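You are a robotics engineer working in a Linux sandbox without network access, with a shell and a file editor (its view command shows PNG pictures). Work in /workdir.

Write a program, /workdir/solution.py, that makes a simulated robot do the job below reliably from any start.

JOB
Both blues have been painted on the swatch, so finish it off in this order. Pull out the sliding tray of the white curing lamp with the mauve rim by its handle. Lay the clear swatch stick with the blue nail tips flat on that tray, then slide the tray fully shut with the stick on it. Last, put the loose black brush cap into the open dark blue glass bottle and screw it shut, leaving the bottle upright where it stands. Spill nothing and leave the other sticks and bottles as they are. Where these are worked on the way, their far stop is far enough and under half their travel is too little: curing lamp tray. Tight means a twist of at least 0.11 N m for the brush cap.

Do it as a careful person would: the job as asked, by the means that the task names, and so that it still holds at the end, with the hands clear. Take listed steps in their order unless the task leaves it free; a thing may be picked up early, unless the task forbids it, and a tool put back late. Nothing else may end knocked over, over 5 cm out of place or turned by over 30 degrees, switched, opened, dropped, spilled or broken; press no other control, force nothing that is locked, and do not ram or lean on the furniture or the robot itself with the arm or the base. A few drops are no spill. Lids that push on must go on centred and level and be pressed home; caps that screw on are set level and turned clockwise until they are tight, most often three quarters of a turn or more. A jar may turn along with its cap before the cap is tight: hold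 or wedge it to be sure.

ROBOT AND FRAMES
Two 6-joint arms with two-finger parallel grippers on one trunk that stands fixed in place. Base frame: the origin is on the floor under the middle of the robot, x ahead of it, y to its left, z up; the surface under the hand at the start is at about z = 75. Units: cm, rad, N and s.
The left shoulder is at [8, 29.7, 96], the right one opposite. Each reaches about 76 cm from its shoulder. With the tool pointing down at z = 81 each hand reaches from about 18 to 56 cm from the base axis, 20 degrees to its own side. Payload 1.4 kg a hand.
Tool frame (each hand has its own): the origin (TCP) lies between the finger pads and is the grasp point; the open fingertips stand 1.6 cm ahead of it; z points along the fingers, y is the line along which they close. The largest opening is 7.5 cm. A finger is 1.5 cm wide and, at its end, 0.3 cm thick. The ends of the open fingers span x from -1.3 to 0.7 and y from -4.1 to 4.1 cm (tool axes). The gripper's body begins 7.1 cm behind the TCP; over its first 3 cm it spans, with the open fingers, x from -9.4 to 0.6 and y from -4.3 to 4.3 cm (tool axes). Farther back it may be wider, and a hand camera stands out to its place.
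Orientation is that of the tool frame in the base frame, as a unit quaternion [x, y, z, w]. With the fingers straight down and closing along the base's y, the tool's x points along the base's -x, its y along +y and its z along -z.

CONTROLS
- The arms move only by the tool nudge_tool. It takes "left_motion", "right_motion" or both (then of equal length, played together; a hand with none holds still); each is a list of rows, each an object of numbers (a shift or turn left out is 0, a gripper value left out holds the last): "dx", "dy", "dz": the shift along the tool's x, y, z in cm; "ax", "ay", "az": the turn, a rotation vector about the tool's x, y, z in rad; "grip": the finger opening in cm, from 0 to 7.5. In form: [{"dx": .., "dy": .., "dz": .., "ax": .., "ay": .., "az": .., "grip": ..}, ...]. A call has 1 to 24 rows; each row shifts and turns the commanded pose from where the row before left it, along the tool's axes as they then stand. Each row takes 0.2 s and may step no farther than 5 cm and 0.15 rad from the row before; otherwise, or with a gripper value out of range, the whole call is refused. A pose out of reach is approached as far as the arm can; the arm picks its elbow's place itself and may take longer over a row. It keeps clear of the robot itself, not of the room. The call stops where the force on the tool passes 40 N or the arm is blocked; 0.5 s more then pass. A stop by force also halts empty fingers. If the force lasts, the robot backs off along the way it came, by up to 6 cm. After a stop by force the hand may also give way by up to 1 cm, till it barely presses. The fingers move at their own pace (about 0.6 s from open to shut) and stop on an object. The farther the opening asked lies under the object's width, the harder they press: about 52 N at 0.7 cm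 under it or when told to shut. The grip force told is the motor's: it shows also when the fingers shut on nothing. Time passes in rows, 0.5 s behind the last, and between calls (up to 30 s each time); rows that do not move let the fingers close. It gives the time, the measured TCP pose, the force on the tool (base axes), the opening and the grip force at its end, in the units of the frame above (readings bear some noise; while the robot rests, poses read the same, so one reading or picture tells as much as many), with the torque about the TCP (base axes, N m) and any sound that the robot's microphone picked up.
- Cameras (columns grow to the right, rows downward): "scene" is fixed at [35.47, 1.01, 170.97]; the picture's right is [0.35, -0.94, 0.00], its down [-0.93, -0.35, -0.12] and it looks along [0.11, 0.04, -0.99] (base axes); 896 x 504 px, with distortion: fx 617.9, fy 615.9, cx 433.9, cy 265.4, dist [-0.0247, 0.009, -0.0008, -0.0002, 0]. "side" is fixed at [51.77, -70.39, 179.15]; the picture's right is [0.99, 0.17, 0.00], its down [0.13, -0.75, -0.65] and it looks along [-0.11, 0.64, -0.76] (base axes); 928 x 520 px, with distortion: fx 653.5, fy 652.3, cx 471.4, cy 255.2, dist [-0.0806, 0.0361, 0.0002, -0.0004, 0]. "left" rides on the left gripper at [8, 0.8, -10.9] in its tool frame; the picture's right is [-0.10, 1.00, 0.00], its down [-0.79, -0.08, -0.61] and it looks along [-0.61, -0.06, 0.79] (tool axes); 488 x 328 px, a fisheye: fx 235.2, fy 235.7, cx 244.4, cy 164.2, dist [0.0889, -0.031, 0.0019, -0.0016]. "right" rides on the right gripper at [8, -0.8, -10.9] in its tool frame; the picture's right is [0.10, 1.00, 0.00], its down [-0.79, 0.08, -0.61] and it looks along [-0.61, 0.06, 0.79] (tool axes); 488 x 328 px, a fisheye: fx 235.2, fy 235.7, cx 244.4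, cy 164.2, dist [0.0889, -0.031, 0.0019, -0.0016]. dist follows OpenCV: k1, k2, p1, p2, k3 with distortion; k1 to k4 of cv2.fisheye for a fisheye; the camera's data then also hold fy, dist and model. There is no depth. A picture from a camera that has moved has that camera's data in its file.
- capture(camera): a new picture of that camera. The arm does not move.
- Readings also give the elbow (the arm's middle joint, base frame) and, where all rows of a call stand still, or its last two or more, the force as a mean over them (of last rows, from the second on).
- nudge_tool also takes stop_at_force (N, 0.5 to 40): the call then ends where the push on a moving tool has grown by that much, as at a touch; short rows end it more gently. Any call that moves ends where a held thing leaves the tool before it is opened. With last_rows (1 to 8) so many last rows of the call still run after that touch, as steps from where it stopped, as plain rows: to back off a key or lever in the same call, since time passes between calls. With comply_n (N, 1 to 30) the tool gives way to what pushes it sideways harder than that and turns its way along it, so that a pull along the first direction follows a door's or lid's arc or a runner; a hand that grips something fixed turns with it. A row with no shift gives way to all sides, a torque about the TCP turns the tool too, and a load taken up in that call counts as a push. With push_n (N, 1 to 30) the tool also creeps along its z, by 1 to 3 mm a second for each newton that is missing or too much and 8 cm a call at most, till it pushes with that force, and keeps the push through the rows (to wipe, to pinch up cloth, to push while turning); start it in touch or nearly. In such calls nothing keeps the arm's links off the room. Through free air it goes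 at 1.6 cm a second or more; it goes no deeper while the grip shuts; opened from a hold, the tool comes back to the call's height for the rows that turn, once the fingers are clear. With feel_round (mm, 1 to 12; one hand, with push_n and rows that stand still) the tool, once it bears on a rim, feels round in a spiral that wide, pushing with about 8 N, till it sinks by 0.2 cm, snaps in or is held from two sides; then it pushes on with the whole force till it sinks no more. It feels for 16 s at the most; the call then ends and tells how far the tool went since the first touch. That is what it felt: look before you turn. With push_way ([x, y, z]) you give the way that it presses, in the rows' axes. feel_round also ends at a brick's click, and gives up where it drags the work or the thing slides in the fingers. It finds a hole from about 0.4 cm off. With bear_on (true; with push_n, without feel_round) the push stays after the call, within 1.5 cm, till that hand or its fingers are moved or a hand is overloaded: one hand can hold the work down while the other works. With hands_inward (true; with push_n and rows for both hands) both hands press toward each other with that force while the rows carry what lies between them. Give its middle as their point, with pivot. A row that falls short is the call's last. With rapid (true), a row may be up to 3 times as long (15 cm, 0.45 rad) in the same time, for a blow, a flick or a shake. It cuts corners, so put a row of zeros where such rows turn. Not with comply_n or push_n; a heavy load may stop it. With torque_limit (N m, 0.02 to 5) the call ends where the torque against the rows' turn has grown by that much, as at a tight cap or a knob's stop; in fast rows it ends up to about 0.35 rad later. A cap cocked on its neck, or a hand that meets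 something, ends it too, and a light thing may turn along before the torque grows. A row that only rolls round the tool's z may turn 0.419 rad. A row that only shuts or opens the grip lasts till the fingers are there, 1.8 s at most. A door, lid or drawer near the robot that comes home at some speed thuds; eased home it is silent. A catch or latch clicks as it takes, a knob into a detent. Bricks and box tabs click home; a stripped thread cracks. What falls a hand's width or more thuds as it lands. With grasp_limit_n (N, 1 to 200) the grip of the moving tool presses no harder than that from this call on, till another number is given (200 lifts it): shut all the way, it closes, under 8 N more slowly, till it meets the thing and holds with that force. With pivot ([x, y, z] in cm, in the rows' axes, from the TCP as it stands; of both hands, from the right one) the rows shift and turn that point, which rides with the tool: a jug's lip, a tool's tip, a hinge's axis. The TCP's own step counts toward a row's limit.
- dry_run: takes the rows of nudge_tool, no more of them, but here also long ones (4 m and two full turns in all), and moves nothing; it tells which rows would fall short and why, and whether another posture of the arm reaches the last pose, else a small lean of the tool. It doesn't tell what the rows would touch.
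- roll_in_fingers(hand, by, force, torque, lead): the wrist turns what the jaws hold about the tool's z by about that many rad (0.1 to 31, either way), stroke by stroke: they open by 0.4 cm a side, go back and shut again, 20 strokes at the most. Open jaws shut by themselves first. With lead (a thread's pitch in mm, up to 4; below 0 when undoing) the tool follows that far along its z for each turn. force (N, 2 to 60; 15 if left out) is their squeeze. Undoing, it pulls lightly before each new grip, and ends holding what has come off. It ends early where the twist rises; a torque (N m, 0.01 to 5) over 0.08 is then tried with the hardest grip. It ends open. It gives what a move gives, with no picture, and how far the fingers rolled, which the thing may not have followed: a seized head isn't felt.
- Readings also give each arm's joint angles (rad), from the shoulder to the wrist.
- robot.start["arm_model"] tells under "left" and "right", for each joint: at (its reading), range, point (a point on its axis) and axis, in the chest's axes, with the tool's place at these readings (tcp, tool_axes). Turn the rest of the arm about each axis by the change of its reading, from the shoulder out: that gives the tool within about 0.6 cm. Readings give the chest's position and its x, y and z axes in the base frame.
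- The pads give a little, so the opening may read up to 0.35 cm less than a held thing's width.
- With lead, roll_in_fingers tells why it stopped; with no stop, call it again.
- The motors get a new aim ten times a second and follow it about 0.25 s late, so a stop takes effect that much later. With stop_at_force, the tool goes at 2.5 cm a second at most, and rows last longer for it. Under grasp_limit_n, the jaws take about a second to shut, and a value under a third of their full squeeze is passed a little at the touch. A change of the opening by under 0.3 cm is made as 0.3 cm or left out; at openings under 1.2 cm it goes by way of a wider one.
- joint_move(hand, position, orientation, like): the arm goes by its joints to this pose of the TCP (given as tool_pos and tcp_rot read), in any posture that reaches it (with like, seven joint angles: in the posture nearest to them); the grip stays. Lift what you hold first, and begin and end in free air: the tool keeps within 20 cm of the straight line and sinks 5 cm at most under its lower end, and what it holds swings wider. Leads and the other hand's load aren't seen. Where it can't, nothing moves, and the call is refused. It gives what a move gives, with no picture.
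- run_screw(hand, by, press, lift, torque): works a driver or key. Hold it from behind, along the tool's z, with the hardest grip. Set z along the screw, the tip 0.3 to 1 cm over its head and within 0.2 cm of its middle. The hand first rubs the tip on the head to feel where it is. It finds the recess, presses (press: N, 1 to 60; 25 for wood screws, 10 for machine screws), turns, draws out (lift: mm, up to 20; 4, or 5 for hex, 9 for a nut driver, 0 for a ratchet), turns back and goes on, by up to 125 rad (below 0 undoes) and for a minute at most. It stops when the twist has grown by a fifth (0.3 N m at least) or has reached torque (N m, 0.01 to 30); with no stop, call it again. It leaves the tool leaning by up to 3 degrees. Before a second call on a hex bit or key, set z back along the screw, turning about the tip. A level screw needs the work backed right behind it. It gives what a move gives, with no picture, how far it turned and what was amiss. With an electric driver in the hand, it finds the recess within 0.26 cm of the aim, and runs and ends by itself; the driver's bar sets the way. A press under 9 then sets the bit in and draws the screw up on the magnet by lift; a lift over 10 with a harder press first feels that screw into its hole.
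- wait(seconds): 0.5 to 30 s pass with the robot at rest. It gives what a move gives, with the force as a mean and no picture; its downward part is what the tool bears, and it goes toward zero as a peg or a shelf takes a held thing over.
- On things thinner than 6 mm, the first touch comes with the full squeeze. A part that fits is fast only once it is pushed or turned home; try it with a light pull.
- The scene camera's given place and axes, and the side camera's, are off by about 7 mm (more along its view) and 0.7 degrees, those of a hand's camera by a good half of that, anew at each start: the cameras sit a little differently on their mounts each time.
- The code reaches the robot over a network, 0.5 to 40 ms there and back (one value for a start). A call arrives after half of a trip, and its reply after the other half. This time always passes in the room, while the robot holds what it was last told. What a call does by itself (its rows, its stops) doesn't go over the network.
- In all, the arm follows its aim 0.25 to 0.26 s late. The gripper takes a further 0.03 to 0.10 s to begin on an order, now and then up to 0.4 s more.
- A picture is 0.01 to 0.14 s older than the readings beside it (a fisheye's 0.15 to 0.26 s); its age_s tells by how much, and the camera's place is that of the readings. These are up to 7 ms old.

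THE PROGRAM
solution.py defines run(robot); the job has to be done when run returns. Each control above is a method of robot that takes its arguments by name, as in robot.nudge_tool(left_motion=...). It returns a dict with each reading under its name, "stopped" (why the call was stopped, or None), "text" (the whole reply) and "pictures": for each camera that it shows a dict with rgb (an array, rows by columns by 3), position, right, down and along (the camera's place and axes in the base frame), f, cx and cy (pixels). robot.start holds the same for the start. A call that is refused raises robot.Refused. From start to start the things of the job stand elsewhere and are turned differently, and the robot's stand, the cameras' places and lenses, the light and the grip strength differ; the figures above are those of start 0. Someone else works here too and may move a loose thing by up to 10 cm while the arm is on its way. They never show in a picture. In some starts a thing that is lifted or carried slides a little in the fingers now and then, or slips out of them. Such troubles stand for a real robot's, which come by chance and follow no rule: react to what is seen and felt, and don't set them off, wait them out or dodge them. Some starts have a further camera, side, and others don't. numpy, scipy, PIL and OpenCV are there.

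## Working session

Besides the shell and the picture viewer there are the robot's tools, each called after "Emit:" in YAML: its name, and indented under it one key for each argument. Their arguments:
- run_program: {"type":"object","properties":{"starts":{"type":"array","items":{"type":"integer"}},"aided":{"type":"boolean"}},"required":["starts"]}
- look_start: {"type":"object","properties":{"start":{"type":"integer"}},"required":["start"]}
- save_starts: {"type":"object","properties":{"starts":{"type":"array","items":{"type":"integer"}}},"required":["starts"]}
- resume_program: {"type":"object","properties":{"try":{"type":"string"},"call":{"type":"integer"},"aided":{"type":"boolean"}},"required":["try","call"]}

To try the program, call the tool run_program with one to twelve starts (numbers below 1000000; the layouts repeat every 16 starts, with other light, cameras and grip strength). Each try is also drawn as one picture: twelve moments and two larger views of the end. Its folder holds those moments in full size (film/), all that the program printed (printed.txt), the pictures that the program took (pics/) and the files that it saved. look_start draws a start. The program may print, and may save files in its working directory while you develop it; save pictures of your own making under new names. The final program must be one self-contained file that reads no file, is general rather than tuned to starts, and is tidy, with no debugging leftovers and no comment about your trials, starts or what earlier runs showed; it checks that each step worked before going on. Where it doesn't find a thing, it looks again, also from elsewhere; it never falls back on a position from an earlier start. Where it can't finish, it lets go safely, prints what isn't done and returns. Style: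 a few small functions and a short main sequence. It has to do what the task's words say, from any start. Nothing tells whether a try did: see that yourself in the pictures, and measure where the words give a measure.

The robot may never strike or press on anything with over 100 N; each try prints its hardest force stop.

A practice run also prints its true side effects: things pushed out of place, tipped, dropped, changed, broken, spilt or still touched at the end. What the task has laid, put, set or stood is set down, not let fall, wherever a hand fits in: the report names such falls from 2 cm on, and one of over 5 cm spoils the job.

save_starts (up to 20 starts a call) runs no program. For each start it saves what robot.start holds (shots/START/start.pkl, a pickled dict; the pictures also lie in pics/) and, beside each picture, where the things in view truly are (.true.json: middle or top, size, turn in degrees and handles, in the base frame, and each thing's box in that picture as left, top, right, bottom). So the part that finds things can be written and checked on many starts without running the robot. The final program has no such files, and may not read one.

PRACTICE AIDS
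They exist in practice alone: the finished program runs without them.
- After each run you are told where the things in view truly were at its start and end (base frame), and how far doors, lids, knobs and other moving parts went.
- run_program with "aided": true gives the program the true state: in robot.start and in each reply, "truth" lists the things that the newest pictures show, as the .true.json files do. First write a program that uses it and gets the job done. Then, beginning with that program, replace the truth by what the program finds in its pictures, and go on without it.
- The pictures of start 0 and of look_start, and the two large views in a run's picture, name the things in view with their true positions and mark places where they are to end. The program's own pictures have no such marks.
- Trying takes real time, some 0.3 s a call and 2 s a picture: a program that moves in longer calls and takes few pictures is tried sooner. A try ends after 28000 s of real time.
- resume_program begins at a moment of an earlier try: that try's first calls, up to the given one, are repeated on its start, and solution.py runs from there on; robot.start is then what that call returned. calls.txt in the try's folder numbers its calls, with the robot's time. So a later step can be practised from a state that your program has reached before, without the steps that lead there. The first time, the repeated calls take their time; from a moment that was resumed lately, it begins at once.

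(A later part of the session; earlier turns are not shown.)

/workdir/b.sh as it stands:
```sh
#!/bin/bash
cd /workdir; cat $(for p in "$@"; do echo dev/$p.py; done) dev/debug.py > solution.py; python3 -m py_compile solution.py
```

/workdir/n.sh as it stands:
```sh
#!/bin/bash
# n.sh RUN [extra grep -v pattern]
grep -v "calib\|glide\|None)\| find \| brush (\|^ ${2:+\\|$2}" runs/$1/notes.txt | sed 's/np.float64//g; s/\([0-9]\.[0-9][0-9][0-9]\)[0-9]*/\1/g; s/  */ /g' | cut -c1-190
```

```bash
cd /workdir && cat dev/job2.py
```

```text
# ---------------------------------------------------------------- the cap

NECK = 5.2          # the height of the bottle's mouth
SQUEEZE = 20
TIGHT = 0.17        # N m of twist, safely more than the 0.11 that the job asks
CAP_PITCH = 40      # how far the fingers lean toward the brush of the lying cap
IN_HAND = np.linalg.inv(tool_pose([-0.4, 0, -0.95], 0, CAP_PITCH, TIP))     # the middle of the held cap, in the tool frame


def side_view(bench, neck, bearings):
    """Look at the brush over the bottle with the left hand, along the first bearing that shows both."""
    arm, other = bench.left, apply(bench.right.pose(), hull(2))
    for bearing, back, aside in product(bearings, (20, 22, 25), (-35, 0, 40)):
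        pose = view(arm, neck, 16, back, bearing, 20, aside)
        if np.linalg.norm(apply(pose, hull(7.5))[:, None] - other, axis=-1).min() > 5 and bench.free(arm, [raised(pose), pose], hull(7.5)):
            arm.travel(pose)
            if seen := brush_offset(arm.look(), neck):
                note('side', bearing, back, aside, seen[1:])
                return seen
    raise Failed("the brush can't be seen over the bottle")


def find_brush(bench, neck, yaw):
    """Where the brush ends, and by how many degrees the cap leans toward `yaw`."""
    views = [side_view(bench, neck, bearings) for bearings in ((-120, -110, -100), (-40, -50, -60, -70))]
    sights, sideways, heights, leans = map(np.array, zip(*views))
    across = np.cross(UP, sights)
    offset = np.linalg.solve(across[:, :2], sideways)
    height = np.mean(heights + sights[:, :2] @ offset * sights[:, 2])
    share = across @ heading(yaw)
    return neck + [*offset, height], np.degrees(np.arctan(share @ leans / (share @ share)))


def peck(arm, pose):
    """Lower the cap from a pose, and again a little aside if its rim stops on the neck. True if it sank home."""
    arm.settle(pose)
    top = arm.pose()[2, 3]
    arm.lower(6)
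    for way in (0, 180, 90, 270):
        if 3 < top - arm.pose()[2, 3] < 4.25:
            note('skirt', top - arm.pose()[2, 3])
            arm.move(shifted(pose, 0.15 * heading(way) - 2.5 * UP))
            arm.lower(3.5)
    note('depth', top - arm.pose()[2, 3])
    return top - arm.pose()[2, 3] > 4.25


def insert_brush(bench, yaw):
    """Turn the held cap upright, line its brush up with the bottle's mouth, and lower it in."""
    arm, neck, pitch = bench.right, bench.bottle[:3] + NECK * UP, CAP_PITCH - 90
    brush = apply(IN_HAND, [CAP.ends[1], 0, 0])

    def over(height):
        return tool_pose(neck + height * UP, yaw, pitch, brush)

    arm.travel(over(3))
    for turns in range(12):
        arm.settle(over(0.6 if turns else 2))
        if not holds(arm, CAP):
            raise Failed("the cap slipped out of the fingers")
        end, lean = find_brush(bench, neck, yaw)
        miss = end - apply(arm.pose(), brush)
        note('miss', miss, 'offset', end - neck, 'lean', lean); tr('measured')
        brush, pitch = apply(np.linalg.inv(arm.pose()), end), pitch + lean * (abs(lean) > 3.5)
        if np.linalg.norm(miss[:2]) > 0.25 or abs(lean) > 3.5 or not turns:
            continue
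        for aside in (0, 0.1, -0.1):
            if peck(arm, shifted(over(0.6), aside * heading(70 * turns - 70))) and holds(arm, CAP):
                return
            arm.move(over(1))
    raise Failed("the brush doesn't get into the bottle")


def holding_pose(bench, yaw):
    """The right hand's pose round the bottle's body."""
    return tool_pose(bench.bottle[:3] + 2.9 * UP, yaw, -44, (-0.2, 0, 0.9))


def turning_pose(bench, yaw, back=0.0):
    """The left hand's pose round the cap on the bottle, or `back` from there."""
    return tool_pose(bench.bottle[:3] + 7.2 * UP, yaw, 60, (-0.2, 0, 0.3 + back))


def stroke(bench, yaw):
    """The yaws, running clockwise, at which the left hand can hold the cap across from the right hand at `yaw`."""
    return [turned for turned in range(yaw + 36, yaw - 37, -6)
            if bench.free(bench.left, [turning_pose(bench, turned, back) for back in (5, 0)], hull(3.6))]


def working_yaw(bench):
    """The right hand's yaw at the bottle that leaves the left hand the longest stroke."""
    yaws = [yaw for yaw in (-75, -90, -60, -105, -45, -120, -30)
            if bench.free(bench.right, [shifted(holding_pose(bench, yaw), up * UP) for up in (12, 0)], hull(5.2)[hull(5.2)[:, 2] < -3])]
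    best = max(yaws, key=lambda yaw: min(len(stroke(bench, yaw)), 10), default=None)
    if best is None or len(stroke(bench, best)) < 5:
        raise Failed("the hands can't both get at the bottle")
    return best


def cap_plan(bench, place):
    return next(([grasp] for grasp in grasps(bench, bench.right, CAP._replace(grips=(0,), flips=(0,)), place, (CAP_PITCH,), (0,))), None)


def shift_cap(bench):
    spots = [bench.by_lamp(-17, y, 0, yaw) for y in (-24, -30, -18, -36, -12) for yaw in (0, 25, -25, 50, -50)]
    make_room(bench, bench.right, CAP, [spot for spot in spots if np.hypot(*(spot - bench.bottle)[:2]) > 8 and cap_plan(bench, spot)])


def seat_cap(bench):
    """Take the lying cap from behind and set it on the bottle. The right hand stays there, open."""
    arm = bench.right
    bench.bottle = bench.find(BOTTLE)
    for _ in range(4):
        if poses := approach(bench, arm, CAP, lambda place: cap_plan(bench, place)):
            break
        shift_cap(bench)
    else:
        raise Failed("the cap can't be taken the right way round")
    bench.yaw = working_yaw(bench)
    try:
        if not take(arm, CAP, poses[0]):
            raise Failed("the fingers missed the cap")
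        arm.grip(0, 30)
        insert_brush(bench, bench.yaw)
    except Failed:
        if holds(arm, CAP):
            arm.travel(shifted(poses[0], 3 * UP))
        let_go(arm, CAP)
        raise
    note('bottle moved', apply(arm.pose(), IN_HAND[:3, 3])[:2] - bench.bottle[:2]); tr('inserted', True)
    bench.bottle[:2] = apply(arm.pose(), IN_HAND[:3, 3])[:2]
    arm.grip(5.2)


@contextmanager
def holding_bottle(bench):
    """Hold the bottle by its sides with the right hand."""
    arm, pose = bench.right, holding_pose(bench, bench.yaw)
    if np.linalg.norm(gap(arm.pose(), pose)[0]) > 7:
        arm.travel(shifted(pose, 7 * UP))
    try:
        arm.glide(pose, 0.7)
        if abs(arm.grip(0, 30) - 3.15) > 0.35:
            raise Failed("the bottle can't be held")
        note('hold', arm.read('opening')); tr('held', True)
        yield
    finally:
        arm.back_off(5.2, 5)
        arm.park()


def sweep(bench, yaws, force=0.0, limit=np.inf):
    """Turn the left hand through yaws, until the twist between the hands stays over `limit`. Gives each step's twist."""
    twists = []
    for yaw in yaws[1:]:
        if not bench.left.move(turning_pose(bench, yaw), force=force):
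            raise Failed("the hand met something beside the cap")
        twists.append((bench.left.read("wrist_torque")[2] - bench.right.read("wrist_torque")[2]) / 2)
        if len(twists) > 2 and np.mean(twists[-3:]) > limit:
            break
    note('wound', np.array(twists)); tr('turned', True)
    return twists


def tighten(bench, yaws):
    """Turn the cap until two strokes running meet a firm twist. The pads slip on it before it is overtightened."""
    arm, idle = bench.left, np.mean(sweep(bench, yaws))
    squeeze, firm = SQUEEZE, 0
    for _ in range(1100 // (yaws[0] - yaws[-1]) + 3):
        arm.move(turning_pose(bench, yaws[0]))
        note('before', gap(arm.true_pose(arm.aim), arm.pose())[0])
        arm.grip(0, squeeze)
        note('grip', arm.read('opening'), gap(arm.true_pose(arm.aim), arm.pose())[0])
        if not holds(arm, CAP):
            raise Failed("the fingers missed the cap on the bottle")
        twist = np.mean(sweep(bench, yaws, 2.0, idle + TIGHT)[-3:]) - idle
        firm = firm + 1 if twist > TIGHT else 0
        if firm == 2:
            return
        if TIGHT / 2 < twist < TIGHT:
            squeeze += 3
        arm.move(arm.true_pose(arm.aim))
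        arm.grip(3.6)
    raise Failed("the cap doesn't get tight")


def screw_cap(bench):
    arm, yaws = bench.left, stroke(bench, bench.yaw)
    note('yaws', bench.yaw, yaws)
    with holding_bottle(bench):
        arm.grip(3.6)
        arm.travel(turning_pose(bench, yaws[0], 5))
        try:
            arm.glide(turning_pose(bench, yaws[0]), 0.8)
            tighten(bench, yaws)
        finally:
            arm.back_off(3.6, 5)
            arm.park()
```

```bash
cd /workdir && cat dev/see.py && ./b.sh core calib see bench job1 job2 main && ls runs | tail -20 && ./n.sh 032_start37 "settle\|lower" | head -80
```

```text
# ---------------------------------------------------------------- finding things

def rod(a, b, radius):
    """The corners of a cylinder from a to b."""
    across = np.linalg.svd([np.subtract(b, a)])[2][1:]
    angles = np.linspace(0, 2 * np.pi, 24, endpoint=False)
    ring = radius * np.c_[np.cos(angles), np.sin(angles)] @ across
    return np.vstack([ring + a, ring + b])


def slab(xs, ys, zs):
    return np.array([[x, y, z] for x in xs for y in ys for z in zs], float)


# Each shape lists convex parts with their colours. Its frame stands on the ground under it, with x along its yaw.
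HANDLE_SHAPE = [("mauve", rod((0, -2.95, 1.5), (0, 2.95, 1.5), 0.35)), ("mauve", slab((2.05, 2.5), (-7.7, 7.7), (1.0, 1.8))),
          *[("mauve", rod((0, y, 1.5), (2.1, y, 1.5), 0.35)) for y in (-2.95, 2.95)]]
RIM_SHAPE = [*[("mauve", slab((2.95, 3.15), (8.5 * side, 10.05 * side), (0.75, 7.2))) for side in (-1, 1)],
       ("mauve", np.vstack([slab((2.95, 3.15), (-y, y), (z,)) for y, z in ((9.9, 6.95), (9.0, 8.4), (7.0, 9.2))]))]
STICK_SHAPE = [("navy", slab((-2.3, -0.14), (-0.5, 0.5), (0.3, 0.4))), ("cyan", slab((1.06, 3.22), (-0.5, 0.5), (0.3, 0.4)))]
CAP_SHAPE = [("black", rod((-1.85, 0, 0.95), (1.85, 0, 0.95), 0.92)), ("navy", rod((1.85, 0, 0.95), (4.15, 0, 0.95), 0.22)),
       ("black", rod((4.15, 0, 0.95), (5.1, 0, 0.95), 0.17)), ("navy", rod((-1.87, 0, 0.95), (-1.85, 0, 0.95), 0.76))]
BOTTLE_SHAPE = [("polish", rod((0, 0, 2.4), (0, 0, 2.7), 1.35))]
GLINT = {"black": 0.4, "polish": 1.2}       # half the width of the highlights that hide a colour


def ramp(values, low, high):
    return np.clip((values - low) / (high - low), 0, 1)


def colours(picture):
    """How surely each pixel has each colour, judged against the grey of the table top."""
    table = np.dstack([*np.meshgrid(np.arange(24, 56, 0.5), np.arange(-25, 35, 0.5)), np.full((120, 64), TABLE)])
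    seen = picture.sample(picture.rgb, table)[picture.sample(picture.clear, table) > 0.99]
    grey = np.median(seen if len(seen) > 50 else picture.rgb.reshape(-1, 3), axis=0)
    red, green, blue = np.moveaxis(np.log((cv2.GaussianBlur(np.float32(picture.rgb), (0, 0), 0.6) + 6) / np.float32(grey + 6)), -1, 0)
    bluish, greenish = ramp(blue - red, 0.2, 0.6), ramp((green - red) / np.maximum(blue - red, 0.1), 0.35, 0.55)
    dark = ramp(-(red + green) / 2, 0.45, 0.9)
    return {"navy": bluish * (1 - greenish), "cyan": bluish * greenish, "polish": bluish * (1 - greenish),
            "black": dark * (1 - bluish),
            "mauve": ramp((red + blue) / 2 - green, 0.04, 0.12) * ramp(abs(blue - red), 0.3, 0.2) * (1 - dark)}


def stand(place):
    """The frame of a place, which is x, y, the ground's z, and the yaw in degrees."""
    return frame(place[:3], turn([0, 0, np.radians(place[3])]))


def disc(radius):
    return cv2.getStructuringElement(cv2.MORPH_ELLIPSE, (int(radius) * 2 + 1,) * 2)


def outlines(shape, place, eye, level):
    """The parts of a shape at a place as an eye sees them on a level plane, from that place, the farthest first."""
    parts = [(colour, apply(stand(place), corners) - eye) for colour, corners in shape]
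    for colour, ways in sorted(parts, key=lambda part: -np.linalg.norm(part[1].mean(0))):
        yield colour, (eye + ways * (level - eye[2]) / np.minimum(ways[:, 2:], -1))[:, :2] - place[:2]


def match(picture, shape, place, reach, spins, pixel):
    """Where a shape fits a picture best within `reach` of a place, and how well, from 0 to 1."""
    eye, level = picture.pose[:3, 3], place[2] + np.mean([corners[:, 2].mean() for _, corners in shape])
    half = int(min(max(np.hypot(*points.T).max() for _, points in outlines(shape, place, eye, level)) + 1.5, 20) / pixel)
    steps = np.arange(-half - int(reach / pixel), half + int(reach / pixel) + 1) * pixel
    plane = np.dstack([*np.meshgrid(place[0] + steps, place[1] + steps), np.full((len(steps),) * 2, level)])
    steep = np.linalg.norm(plane - eye, axis=-1)[half:-half, half:-half] < 1.7 * (eye[2] - level)
    seen = {colour: cv2.morphologyEx(picture.sample(picture.colours[colour] * picture.clear, plane), cv2.MORPH_CLOSE,
                                     disc(GLINT.get(colour, 0) / pixel)) for colour in dict(shape)}
    best = -1, place
    for spin in spins:
        drawn, scores = {colour: np.zeros((2 * half + 1,) * 2, np.float32) for colour in seen}, np.float32(steep)
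        for colour, points in outlines(shape, place + [0, 0, 0, spin], eye, level):
            for name, mask in drawn.items():
                cv2.fillConvexPoly(mask, cv2.convexHull(np.int32((points / pixel + half) * 16)), int(name == colour), shift=4)
        for colour, mask in drawn.items():
            shared, around = (cv2.matchTemplate(seen[colour], area, cv2.TM_CCORR) for area in (mask, cv2.dilate(mask, disc(1 / pixel))))
            scores *= np.maximum(2 * shared / (around + mask.sum() + 1), 0) ** (1 / len(seen))
        _, score, _, (u, v) = cv2.minMaxLoc(cv2.GaussianBlur(scores, (0, 0), 1))
        if score > best[0]:
            best = score, place + [steps[half + u], steps[half + v], 0, spin]
    return best


def locate(picture, shape, place, reach, swing=180):
    """Look for a shape within `reach` cm and `swing` degrees of a place. Gives the fit, from 0 to 1, and the place."""
    if not hasattr(picture, "colours"):
        picture.colours = colours(picture)
    place = np.array(place, float)
    for most, widest, step, pixel in ((99, 180, 10, 0.25), (3, 10, 5, 0.2), (0.8, 6, 2, 0.08), (0.25, 1.5, 0.5, 0.04)):
        turns = min(swing, widest) // step
        score, place = match(picture, shape, place, min(reach, most), np.arange(-turns, turns + 1) * step, pixel)
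        if score < 0.3:
            break
    return score, place


def brush_offset(picture, neck):
    """How a picture from the side shows the upright brush against the bottle whose neck is at about `neck`.

    Gives the line of sight, the tip's offset from the neck across it and upward, and the stem's lean. None if either is hidden.
    """
    sight = neck - picture.pose[:3, 3]
    sight /= np.hypot(*sight[:2])
    pixel, squash = 0.03, 2.5 / np.hypot(*(neck - picture.pose[:3, 3])[:2]) - sight[2]
    across, up = np.meshgrid(np.arange(-4, 4, pixel), np.arange(-5.5, 6.5, pixel))
    rgb = picture.sample(np.float32(picture.rgb), neck + across[..., None] * np.cross(UP, sight) + up[..., None] * UP)
    red, green, blue = np.moveaxis(rgb / np.median(rgb, axis=(0, 1)) + 0.05, -1, 0)
    v, u = np.mgrid[-90:91, -60:61] * pixel

    def fit(image, depth, allowed, part=1):
        """The best allowed place of a figure, given by how deep each point lies in it."""
        edge = (np.tanh(depth / 0.11) - np.tanh(depth / 0.3)) * part
        _, score, _, spot = cv2.minMaxLoc(cv2.filter2D(image, -1, (edge - edge.mean()) / abs(edge).sum()) * allowed)
        return score, across[spot[::-1]], up[spot[::-1]]

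    polish = fit(blue - red, 1.3 - np.hypot(u, v / squash), up < -1)
    glass = fit(np.log(green / red), 0.6 - abs(u), np.hypot(across - polish[1], 3 * (up - polish[2] - 2.55)) < 0.3, abs(v) < 0.45)
    tip, lean = max((fit(blue - red - 2 * green, np.minimum(0.2 - abs(u - lean * v), v), up > polish[2] + 2), lean)
                    for lean in np.arange(-0.4, 0.41, 0.01))
    stem = (abs(across - tip[1] - lean * (up - tip[2])) < 0.1) & (abs(up - tip[2] - 1.7) < 0.5)
    note('brush', polish, glass, (np.log(blue / red)[stem].mean(),), lean)
    if polish[0] < 0.04 or not stem.any() or np.log(blue / red)[stem].mean() < 0.2:
        return None
    return sight, tip[1] - glass[1] - 0.05, tip[2] - polish[2] - 2.9, lean
027_start21
028_start16
028_start21
029_start16
029_start21
030_start16
030_start21
031_start16
031_start21
032_start35
032_start37
032_start40
032_start45
033_start49
033_start55
034_start43
034_start44
034_start49
035_start43
035_start44
0 STEP look over the bench
52 STEP pull out the tray
64 sight lamp's rim 0.803 [61.21 4.65 75. 1. ]
69 sight tray's handle 0.726 [61.42 4.73 75. 1.5 ]
69 pulled -0.212
84 handle 6.59
93 bear [-0.02 -0.02 -0.11] [-0.07 -0.29 0.22] [-1.6 -0.5 2.9] [-0.02 0.12 -0.01] [0.56 0.31 2.08]
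94 bear [-0.06 0.01 -0.2 ] [-0.03 -0.16 0.3 ] [-6.4 -0.7 4.5] [ 0.06 -0.01 0.02] [1.05 0.58 3.34]
95 bear [-0.02 -0.02 -0.28] [ 0.09 -0.11 0.07] [-7.3 -2.3 7.1] [-0.01 0.05 -0.03] [1.95 0.95 5.24]
96 bear [ 0.01 -0.06 -0.39] [-0.02 -0.11 -0.04] [-0.4 1.6 7.5] [0.06 0.05 0.03] [2.94 1.32 7.06]
96 hold [66.59 -1.68 83.81] [ 0.01 -0.07 -0.39] [-0.4 1.6 7.5]
113 LAMP most 8.67 [[51.2, 4.8, 76.6]] [-1.0, -0.01, 0.0]
119 LAMP all 9.65 [[50.1, 4.8, 76.5]] [-1.0, -0.01, 0.0]
119 held [66.56 -1.58 83.82] [1. 0.3 6.6]
132 sight lamp's rim 0.869 [59.12 5.02 75. 1.5 ]
137 sight tray's handle 0.792 [49.7 4.84 75. 1.5 ]
137 pulled 9.417
152 handle 6.59
161 bear [ 0.04 -0.07 -0.16] [-0.23 0.05 -0.04] [-6.6 -1.5 2.2] [0. 0.01 0. ] [0.35 0.43 1.56]
162 bear [ 0.06 -0.1 -0.19] [-0.36 0.26 -0.02] [-3.5 0.2 3.6] [ 0. 0.07 -0.02] [0.91 0.65 2.85]
163 bear [ 0.1 -0.17 -0.27] [-0.35 0.35 -0.15] [-0.6 0. 4.2] [ 0.04 -0.01 -0.01] [1.81 0.98 4.7 ]
164 bear [ 0.07 -0.24 -0.38] [-0.47 0.75 -0.1 ] [-4.6 -1.7 6.3] [ 0.08 -0.04 -0.02] [2.74 1.34 6.46]
164 hold [64.55 -1.49 83.8 ] [ 0.06 -0.25 -0.4 ] [-4.6 -1.7 6.3]
167 LAMP most 9.73 [[49.7, 4.8, 76.5]] [-1.0, -0.01, 0.0]
173 LAMP all 10.45 [[47.9, 4.9, 76.5]] [-1.0, -0.02, 0.0]
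173 held [64.56 -1.46 83.79] [-3.5 -1.5 7.2]
186 sight lamp's rim 0.888 [57.65 5.15 75. 2. ]
191 sight tray's handle 0.765 [47.53 4.86 75. 2.5 ]
191 pulled 10.125
206 handle 6.59
215 bear [-0.02 -0.04 -0.09] [ 0.23 -0.28 -0.22] [-3.2 -0.8 2.3] [ 0.02 0.03 -0.01] [0.75 0.28 1.93]
216 bear [-0.02 -0.06 -0.14] [ 0.25 -0.19 -0.35] [-0.4 -0.7 3.1] [0.05 0.05 0.02] [1.29 0.53 3.16]
217 bear [-0.06 -0.03 -0.26] [ 0.35 -0.03 -0.35] [-4.3 -1.2 5. ] [ 0.07 -0.05 -0.02] [2.13 0.98 4.93]
218 bear [-0.03 -0.11 -0.36] [ 0.32 -0.17 -0.44] [-6.7 -1.3 8.1] [ 0.09 -0.12 -0.06] [3.12 1.35 6.66]
218 hold [63.1 -1.13 83.85] [-0.03 -0.11 -0.35] [-6.7 -1.3 8.1]
220 LAMP most 10.43 [[47.8, 4.8, 76.5]] [-1.0, -0.02, 0.0]
226 LAMP all 10.85 [[46.5, 4.9, 76.5]] [-1.0, -0.03, 0.0]
226 held [63.06 -1.11 83.89] [-1.8 -0.6 7.6]
239 sight lamp's rim 0.823 [56.68 5.27 75. 2.5 ]
244 sight tray's handle 0.781 [46.19 4.92 75. 3. ]
244 pulled 10.492
259 handle 6.59
268 bear [-0.01 0.01 -0.11] [ 0.1 -0.12 0.09] [-0.4 -0.8 3.2] [ 0. 0.11 -0.03] [0.76 0.23 1.73]
269 bear [-0.07 0.04 -0.12] [0.17 0.13 0.25] [-2.8 0.1 2.7] [ 0.03 -0.06 0.02] [1.24 0.53 2.99]
270 bear [-0.09 -0.02 -0.22] [0.18 0.31 0.29] [-0.9 -0.3 6.5] [ 0.04 0.07 -0.01] [2.09 0.9 4.75]
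271 bear [-0.09 -0.09 -0.3 ] [0.11 0.36 0.11] [3.4 0.4 6.3] [0.06 0.02 0. ] [3.04 1.28 6.46]
271 hold [62.1 -0.94 83.89] [-0.1 -0.09 -0.31] [3.4 0.4 6.3]
273 LAMP most 10.83 [[46.5, 4.9, 76.5]] [-1.0, -0.03, 0.0]
279 LAMP all 10.9 [[45.6, 5.0, 76.5]] [-1.0, -0.03, 0.0]
279 held [62.07 -0.82 83.89] [ 0.3 -1.4 7.4]
287 FAILED open_tray the tray doesn't slide all the way
288 TRUE failed cap [41.7, -20.2, 75.9] 77.1 91 -90.0 bottle [31.5, -14.3, 77.6] 0 -42.0
300 sight lamp's rim 0.893 [55.97 5.52 75. 2.5 ]
305 sight tray's handle 0.777 [45.35 4.92 75. 3.5 ]
305 pulled 10.635
305 STEP lay the stick on the tray
318 approach swatch stick 0.857 [27.71 12.67 75. 93. ] [27.71 13.04 75. 93.5 ]
325 touch [ 0.07 -0.08 0.44] [-1.2 0.7 7.1]
326 took 0.97 28.1 [ 0.15 -0.26 0.44]
332 laid [54.85 5.47 76.25] [-0.5 0. 3.9]
338 on bed 0.797 5.763 12.921 -5.763 5.838 122.5
338 STEP shut the tray
343 sight lamp's rim 0.852 [55.8 5.31 75. 3. ]
348 sight tray's handle 0.779 [45.35 4.88 75. 3.5 ]
348 pulled 10.457
363 handle 6.55
372 bear [-0.07 -0.08 -0.07] [-0.05 -0.02 0. ] [-3.9 -1.1 3.5] [0.01 0.09 0.03] [0.73 0.32 1.92]
373 bear [-0.1 -0.03 -0.1 ] [-0.06 -0.02 0.01] [-5.1 -2.8 3. ] [ 0.11 -0.02 0.02] [1.25 0.64 3.14]
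374 bear [-0.11 -0.12 -0.21] [-0.13 0.11 -0.01] [-1.9 -1. 6.6] [ 0.06 0.09 -0.01] [2.13 0.99 4.87]
375 bear [-0.18 -0.12 -0.32] [-0.14 0.3 0.03] [-2.4 -0.8 8.2] [0.02 0.01 0.02] [3.02 1.45 6.54]
375 hold [61.2 -0.89 83.88] [-0.19 -0.13 -0.32] [-2.4 -0.8 8.2]
390 LAMP most 1.87 [[54.7, 5.2, 76.5]] [-1.0, -0.03, 0.0]
409 LAMP all -0.0 [[60.4, 5.5, 76.5]] [-1.0, -0.03, 0.0]
409 held [58.53 -2.14 78.34] [0. 0. 1.2]
422 sight lamp's rim 0.791 [58.83 5.59 75. 5. ]
427 sight tray's handle 0.779 [59.79 5.63 75. 3.5 ]
427 pulled -0.960
427 STEP put the cap into the bottle
447 approach brush cap 0.828 [ 39.87 -20.33 75. 0. ] [ 39.79 -20.29 75. -0.5 ]
454 touch [ 0.03 -0.12 0.04] [-4.8 0.3 10.9]
```

```bash
cd /workdir; grep -n "glide" runs/032_start37/notes.txt | sed 's/  */ /g' | awk '$1>=96 && $1<=119 || $1>=165 && $1<=173 || $1>=375 && $1<=409' | cut -c1-120
```

```text
16:78 glide [-1.64 -1.21 -0.76] [-5.7 2.1 3.6]
37:102 glide [3.73 1.55 1.15] [10.9 -4.3 0.5]
38:103 glide [2.77 1.12 0.8 ] [11. -4.3 0.4]
39:104 glide [1.7 1.1 0.68] [11. -3.9 1.2]
167:321 glide [-1.67 0.36 0.05] [-2.1 -0.7 2.7]
168:322 glide [ 0.51 -1.13 1.22] [-1.4 0.2 3. ]
169:323 glide [ 0.89 -1.19 0.71] [-0.5 1. 2.2]
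170:324 glide [ 0.98 -0.22 0.92] [-0.5 -1.8 0.3]
```

```bash
cd /workdir && ./n.sh 032_start37 "settle\|lower" | tail -n +80 | head -70; echo ------; ./n.sh 032_start40 "settle\|lower\|bear" | head -120
```

```text
454 touch [ 0.03 -0.12 0.04] [-4.8 0.3 10.9]
455 took 1.76 12.7 [ 0.21 -0.13 0.03]
468 side -120 20 -35 ((-0.259), (2.080), (0.020))
474 side -40 20 40 ((0.069), (2.110), (0.010))
474 miss [-0.15 0.19 0.3 ] offset [-0.17 0.23 2.25] lean 0.152
474 TRUE measured cap [31.4, -14.1, 85.9] 89.5 1 164.0 bottle [31.5, -14.3, 77.6] 0 -42.0
481 side -120 20 -35 ((0.069), (0.460), (0.010))
487 side -40 20 40 ((-0.079), (0.490), (0.020))
487 miss [ 0.09 -0.11 -0.15] offset [ 0.01 -0.12 0.41] lean -0.720
487 TRUE measured cap [31.5, -14.4, 84.2] 87.8 0 165.0 bottle [31.5, -14.3, 77.6] 0 -42.0
499 depth 4.885
499 bottle moved [0.17 0.12]
500 TRUE inserted cap [31.7, -14.1, 79.6] 83.2 1 165.0 bottle [31.7, -14.1, 77.7] 1 -42.0
501 STEP screw the cap tight
501 yaws -90 [-66, -72, -78, -84, -90, -96, -102, -108, -114, -120, -126]
506 hold 3.17
507 TRUE held cap [31.8, -14.0, 79.6] 83.1 0 164.0 bottle [31.8, -14.0, 77.6] 0 -43.0
528 wound [0.06 0.05 0.06 0.02 0.08 0.04 0.04 0.05 0.04 0.06]
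529 TRUE turned cap [31.8, -14.0, 79.6] 83.1 0 164.0 bottle [31.8, -14.0, 77.6] 0 -43.0
530 before [-0.03 0.08 -0.01]
531 grip 1.73 [0.01 0.1 0.13]
541 wound [ 0.03 0.04 0. 0.06 0.05 0.08 0.05 0.09 0.04 -0.01]
542 TRUE turned cap [31.8, -14.0, 79.6] 83.1 1 103.0 bottle [31.8, -13.9, 77.6] 1 -44.0
545 before [ 0.04 0.11 -0.09]
546 grip 1.76 [ 0.11 0.17 -0.08]
556 wound [ 0.05 0.08 0.04 0.06 0.01 0.01 0.08 0.04 -0.02 0.07]
557 TRUE turned cap [31.8, -13.9, 79.6] 83.1 1 42.0 bottle [31.8, -13.9, 77.7] 1 -44.0
560 before [-0.02 0.14 -0.04]
561 grip 1.76 [ 0. 0.15 -0.06]
571 wound [0.06 0.07 0.06 0.03 0.08 0.07 0.03 0.09 0.1 0.08]
572 TRUE turned cap [31.8, -14.0, 79.5] 83.0 1 -18.0 bottle [31.8, -13.9, 77.7] 1 -44.0
575 before [-0.05 0.26 -0.05]
576 grip 1.73 [0.02 0.11 0.08]
586 wound [0.06 0.06 0.09 0.1 0.07 0.08 0.1 0.08 0.07 0.06]
587 TRUE turned cap [31.8, -14.0, 79.5] 83.0 2 -78.0 bottle [31.8, -13.9, 77.7] 2 -44.0
590 before [-0.06 0.26 -0.04]
591 grip 1.69 [0.02 0.06 0.19]
601 wound [0.07 0.01 0.04 0.11 0.08 0.07 0.04 0.09 0.08 0.08]
602 TRUE turned cap [31.8, -14.0, 79.4] 83.0 2 -140.0 bottle [31.8, -14.0, 77.7] 1 -45.0
605 before [ 0.01 0.11 -0.08]
606 grip 1.73 [ 0. 0.1 -0.09]
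616 wound [ 0.05 -0.03 0.03 0.01 -0.02 0.06 0.03 0.07 0.07 0.05]
617 TRUE turned cap [31.8, -14.0, 79.4] 82.9 2 161.0 bottle [31.8, -13.9, 77.7] 2 -45.0
620 before [ 0.03 0.12 -0.12]
621 grip 1.69 [ 0.03 0.09 -0.02]
631 wound [0.06 0.06 0.06 0.08 0.06 0.1 0.07 0.06 0.05 0.04]
632 TRUE turned cap [31.7, -14.0, 79.3] 82.9 1 100.0 bottle [31.7, -13.9, 77.7] 1 -45.0
635 before [ 0.08 0.05 -0.16]
636 grip 1.69 [ 0.05 0.03 -0.01]
646 wound [0.05 0. 0.07 0.1 0.1 0.1 0.07 0.05 0.09 0.04]
647 TRUE turned cap [31.7, -14.0, 79.3] 82.8 1 39.0 bottle [31.8, -13.9, 77.7] 1 -45.0
650 before [-0.01 0.11 -0.17]
651 grip 1.73 [-0.01 0.1 -0.15]
661 wound [0.04 0.08 0.08 0.08 0.09 0.09 0.15 0.23 0.21 0.11]
662 TRUE turned cap [31.9, -14.0, 79.3] 82.8 1 -21.0 bottle [31.9, -14.0, 77.7] 1 -53.0
665 before [ 0. 0.32 -0.16]
666 grip 1.69 [0.07 0.09 0.1 ]
669 wound [0.25 0.35 0.34]
670 TRUE turned cap [32.0, -14.0, 79.3] 82.8 1 -27.0 bottle [32.0, -14.0, 77.7] 1 -54.0
673 before [ 0.02 0.39 -0.22]
674 grip 1.73 [ 0.03 0.25 -0.09]
677 wound [0.25 0.42 0.43]
678 TRUE turned cap [32.0, -14.1, 79.3] 82.8 1 -28.0 bottle [32.0, -14.0, 77.7] 1 -54.0
698 TRUE end cap [32.0, -13.8, 79.2] 82.7 0 -26.0 bottle [32.0, -13.8, 77.6] 0 -53.0
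------
0 STEP look over the bench
52 STEP pull out the tray
64 sight lamp's rim 0.794 [56.46 9.99 75. 0.5 ]
69 sight tray's handle 0.713 [56.67 10.16 75. 0. ]
69 pulled -0.210
84 handle 6.58
96 hold [61.53 3.72 83.94] [-0.13 0.13 -0.26] [-1. -0.3 8. ]
113 LAMP most 10.32 [[46.2, 9.8, 76.5]] [-1.0, 0.01, 0.0]
119 LAMP all 11.61 [[44.9, 9.9, 76.5]] [-1.0, 0.01, 0.0]
119 held [61.58 3.66 83.93] [-0.9 -1.5 7.7]
132 sight lamp's rim 0.847 [56.04 10.16 75. -0.5 ]
137 sight tray's handle 0.758 [44.71 10.34 75. 0. ]
137 pulled 11.329
137 STEP lay the stick on the tray
157 approach swatch stick 0.890 [ 25.5 4.54 75. -41.5 ] [ 25.5 4.5 75. -40. ]
164 touch [0.01 0.05 0.01] [-2.2 2.1 5.3]
165 took 0.99 17.8 [-0.02 -0.1 0. ]
166 STOP nudge_tool stopped in row 3 (left hand): the held thing left the tool; the commanded pose is now the measured one
166 KEY stopped in row 3 (left hand) the held thing left the tool; the commanded pose is now the measured one
166 
190 approach swatch stick 0.888 [ 25.38 4.5 75. -41. ] [ 25.38 4.5 75. -40. ]
197 touch [ 0.04 -0.04 -0.01] [-2.4 3.1 5.7]
198 took 0.99 16.9 [-0.1 -0.12 -0.01]
199 STOP nudge_tool stopped in row 3 (left hand): the held thing left the tool; the commanded pose is now the measured one
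199 KEY stopped in row 3 (left hand) the held thing left the tool; the commanded pose is now the measured one
199 
223 approach swatch stick 0.891 [ 25.25 4.46 75. -41. ] [ 25.25 4.46 75. -40. ]
230 touch [0.05 0.03 0.01] [-1.5 1.5 6.2]
231 took 0.96 27.6 [-0.09 -0.08 0.01]
233 STOP nudge_tool stopped in row 1 (left hand): the held thing left the tool; the commanded pose is now the measured one
233 KEY stopped in row 1 (left hand) the held thing left the tool; the commanded pose is now the measured one
233 
257 approach swatch stick 0.892 [ 25. 4.42 75. -41. ] [ 25.04 4.42 75. -41. ]
257 FAILED lay_stick the hand can't get at the swatch stick
258 TRUE failed cap [36.7, -15.2, 75.9] 77.1 91 -90.0 bottle [32.8, -10.2, 77.6] 0 -151.0
272 FAILED lay_stick the hand can't get at the swatch stick
273 TRUE failed cap [36.7, -15.2, 75.9] 77.1 91 -90.0 bottle [32.8, -10.2, 77.6] 0 -151.0
293 approach swatch stick 0.892 [ 25. 4.46 75. -41.5 ] [ 25.04 4.42 75. -41. ]
300 touch [ 0.04 -0.04 0.02] [-1.7 2.9 4.7]
301 took 0.96 24.9 [-0.01 -0.22 -0. ]
302 STOP nudge_tool stopped in row 3 (left hand): the held thing left the tool; the commanded pose is now the measured one
302 KEY stopped in row 3 (left hand) the held thing left the tool; the commanded pose is now the measured one
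302 
326 approach swatch stick 0.890 [ 25.13 4.12 75. -41. ] [ 25.13 4.12 75. -40. ]
333 touch [ 0.01 -0.02 0.01] [-1.6 1.7 5.3]
334 took 0.96 19.5 [ 0. -0.11 0. ]
335 STOP nudge_tool stopped in row 3 (left hand): the held thing left the tool; the commanded pose is now the measured one
335 KEY stopped in row 3 (left hand) the held thing left the tool; the commanded pose is now the measured one
335 
359 approach swatch stick 0.891 [ 25.09 4.16 75. -42. ] [ 25.13 4.12 75. -41. ]
366 touch [ 0.19 -0.18 0. ] [-0.1 1.6 5. ]
367 STOP nudge_tool stopped in row 1 (left hand): the held thing left the tool; the commanded pose is now the measured one
367 KEY stopped in row 1 (left hand) the held thing left the tool; the commanded pose is now the measured one
367 
367 took 0.0 0.0 [-0.23 0.05 0.3 ]
391 approach swatch stick 0.889 [ 25.08 4. 75. -42. ] [ 25.12 4. 75. -41. ]
398 touch [ 0.1 -0.08 0.02] [-0.3 0.2 5.4]
399 took 0.96 25.8 [-0.03 -0.1 -0.01]
401 STOP nudge_tool stopped in row 8 (left hand): the held thing left the tool; the commanded pose is now the measured one
401 KEY stopped in row 8 (left hand) the held thing left the tool; the commanded pose is now the measured one
401 
425 approach swatch stick 0.886 [ 28.08 10.21 75. -50. ] [ 28.08 10.17 75. -48.5 ]
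432 touch [ 0.1 -0.06 -0.02] [-0.8 -1.2 5.7]
433 took 0.99 16.7 [-0.1 -0.01 -0.03]
434 STOP nudge_tool stopped in row 3 (left hand): the held thing left the tool; the commanded pose is now the measured one
434 KEY stopped in row 3 (left hand) the held thing left the tool; the commanded pose is now the measured one
434 
458 approach swatch stick 0.886 [ 27.96 10.25 75. -50. ] [ 27.92 10.21 75. -48.5 ]
465 touch [ 0.11 0.06 -0.03] [-2.5 2. 5.6]
466 took 0.99 21.1 [ 0.02 -0.07 -0.04]
467 STOP nudge_tool stopped in row 3 (left hand): the held thing left the tool; the commanded pose is now the measured one
467 KEY stopped in row 3 (left hand) the held thing left the tool; the commanded pose is now the measured one
467 
471 FAILED lay_stick the stick doesn't get onto the tray
472 TRUE failed cap [36.7, -15.2, 75.9] 77.1 91 -90.0 bottle [32.8, -10.2, 77.6] 0 -151.0
492 approach swatch stick 0.885 [ 28. 10.25 75. -50. ] [ 28. 10.25 75. -50.5 ]
499 touch [0.03 0.09 0. ] [-0.7 0.2 5.3]
500 took 0.99 19.4 [-0.16 0.18 -0.01]
501 STOP nudge_tool stopped in row 3 (left hand): the held thing left the tool; the commanded pose is now the measured one
501 KEY stopped in row 3 (left hand) the held thing left the tool; the commanded pose is now the measured one
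501 
525 approach swatch stick 0.886 [ 27.87 10.38 75. -51. ] [ 27.87 10.34 75. -50.5 ]
532 touch [ 0.11 -0.01 -0.03] [-0.2 1. 5.8]
533 took 0.99 22.2 [-0.04 -0. -0.03]
535 STOP nudge_tool stopped in row 14 (left hand): the held thing left the tool; the commanded pose is now the measured one
535 KEY stopped in row 14 (left hand) the held thing left the tool; the commanded pose is now the measured one
535 
552 approach swatch stick 0.881 [ 36.17 24.13 75. -69.5 ] [ 36. 24.17 75. -69. ]
559 touch [-0.21 -0.02 0.09] [-4.4 -0.5 7.2]
560 took 0.96 29.5 [-0. -0.18 0.06]
566 laid [54.2 10.28 76.19] [-1.9 -0.7 6. ]
572 on bed 0.879 4.869 13.810 -4.992 5.492 -50.5
572 STEP shut the tray
577 sight lamp's rim 0.826 [55.95 10.16 75. 0. ]
582 sight tray's handle 0.743 [44.74 10.33 75. 0. ]
582 pulled 11.209
597 handle 6.55
609 hold [61.04 3.82 83.93] [-0.11 0.06 -0.27] [ 1.7 -0.1 7.4]
625 LAMP most 1.61 [[54.9, 9.7, 76.5]] [-1.0, 0.01, 0.0]
631 KEY heard thud
634 LAMP all -0.0 [[56.6, 9.8, 76.5]] [-1.0, 0.02, 0.0]
634 held [61.06 3.8 83.92] [0.4 0.2 6.7]
647 sight lamp's rim 0.787 [56.21 10.16 75. 0. ]
652 sight tray's handle 0.692 [56.34 10.28 75. -0.5 ]
652 pulled -0.128
652 STEP put the cap into the bottle
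679 approach brush cap 0.781 [ 34.94 -14.84 75. -0.5 ] [ 34.74 -14.84 75. -1. ]
686 touch [ 0.16 -0.03 -0.08] [-0.7 0.1 5.9]
687 took 1.77 16.1 [ 0.2 0.12 -0.09]
689 STOP nudge_tool stopped in row 1 (right hand): the held thing left the tool; the commanded pose is now the measured one
689 KEY stopped in row 1 (right hand) the held thing left the tool; the commanded pose is now the measured one
689 
713 approach brush cap 0.822 [ 38.07 -14.92 75. -1. ] [ 37.95 -14.92 75. -1. ]
720 touch [ 0.24 0.05 -0.04] [-2. -1.2 8.4]
721 took 1.77 15.4 [ 0.34 0.11 -0.04]
730 laid [ 38.72 -19.71 74.95] [-1. -0.2 5.1]
747 approach brush cap 0.815 [ 38.74 -19.75 75. -0.5 ] [ 38.62 -19.71 75. -0.5 ]
754 touch [ 0.11 -0.03 -0.02] [-3.3 0.4 7.6]
755 took 1.74 14.9 [ 0.37 -0.04 -0. ]
772 side -120 20 40 ((-0.349), (2.140), (-0.009))
```

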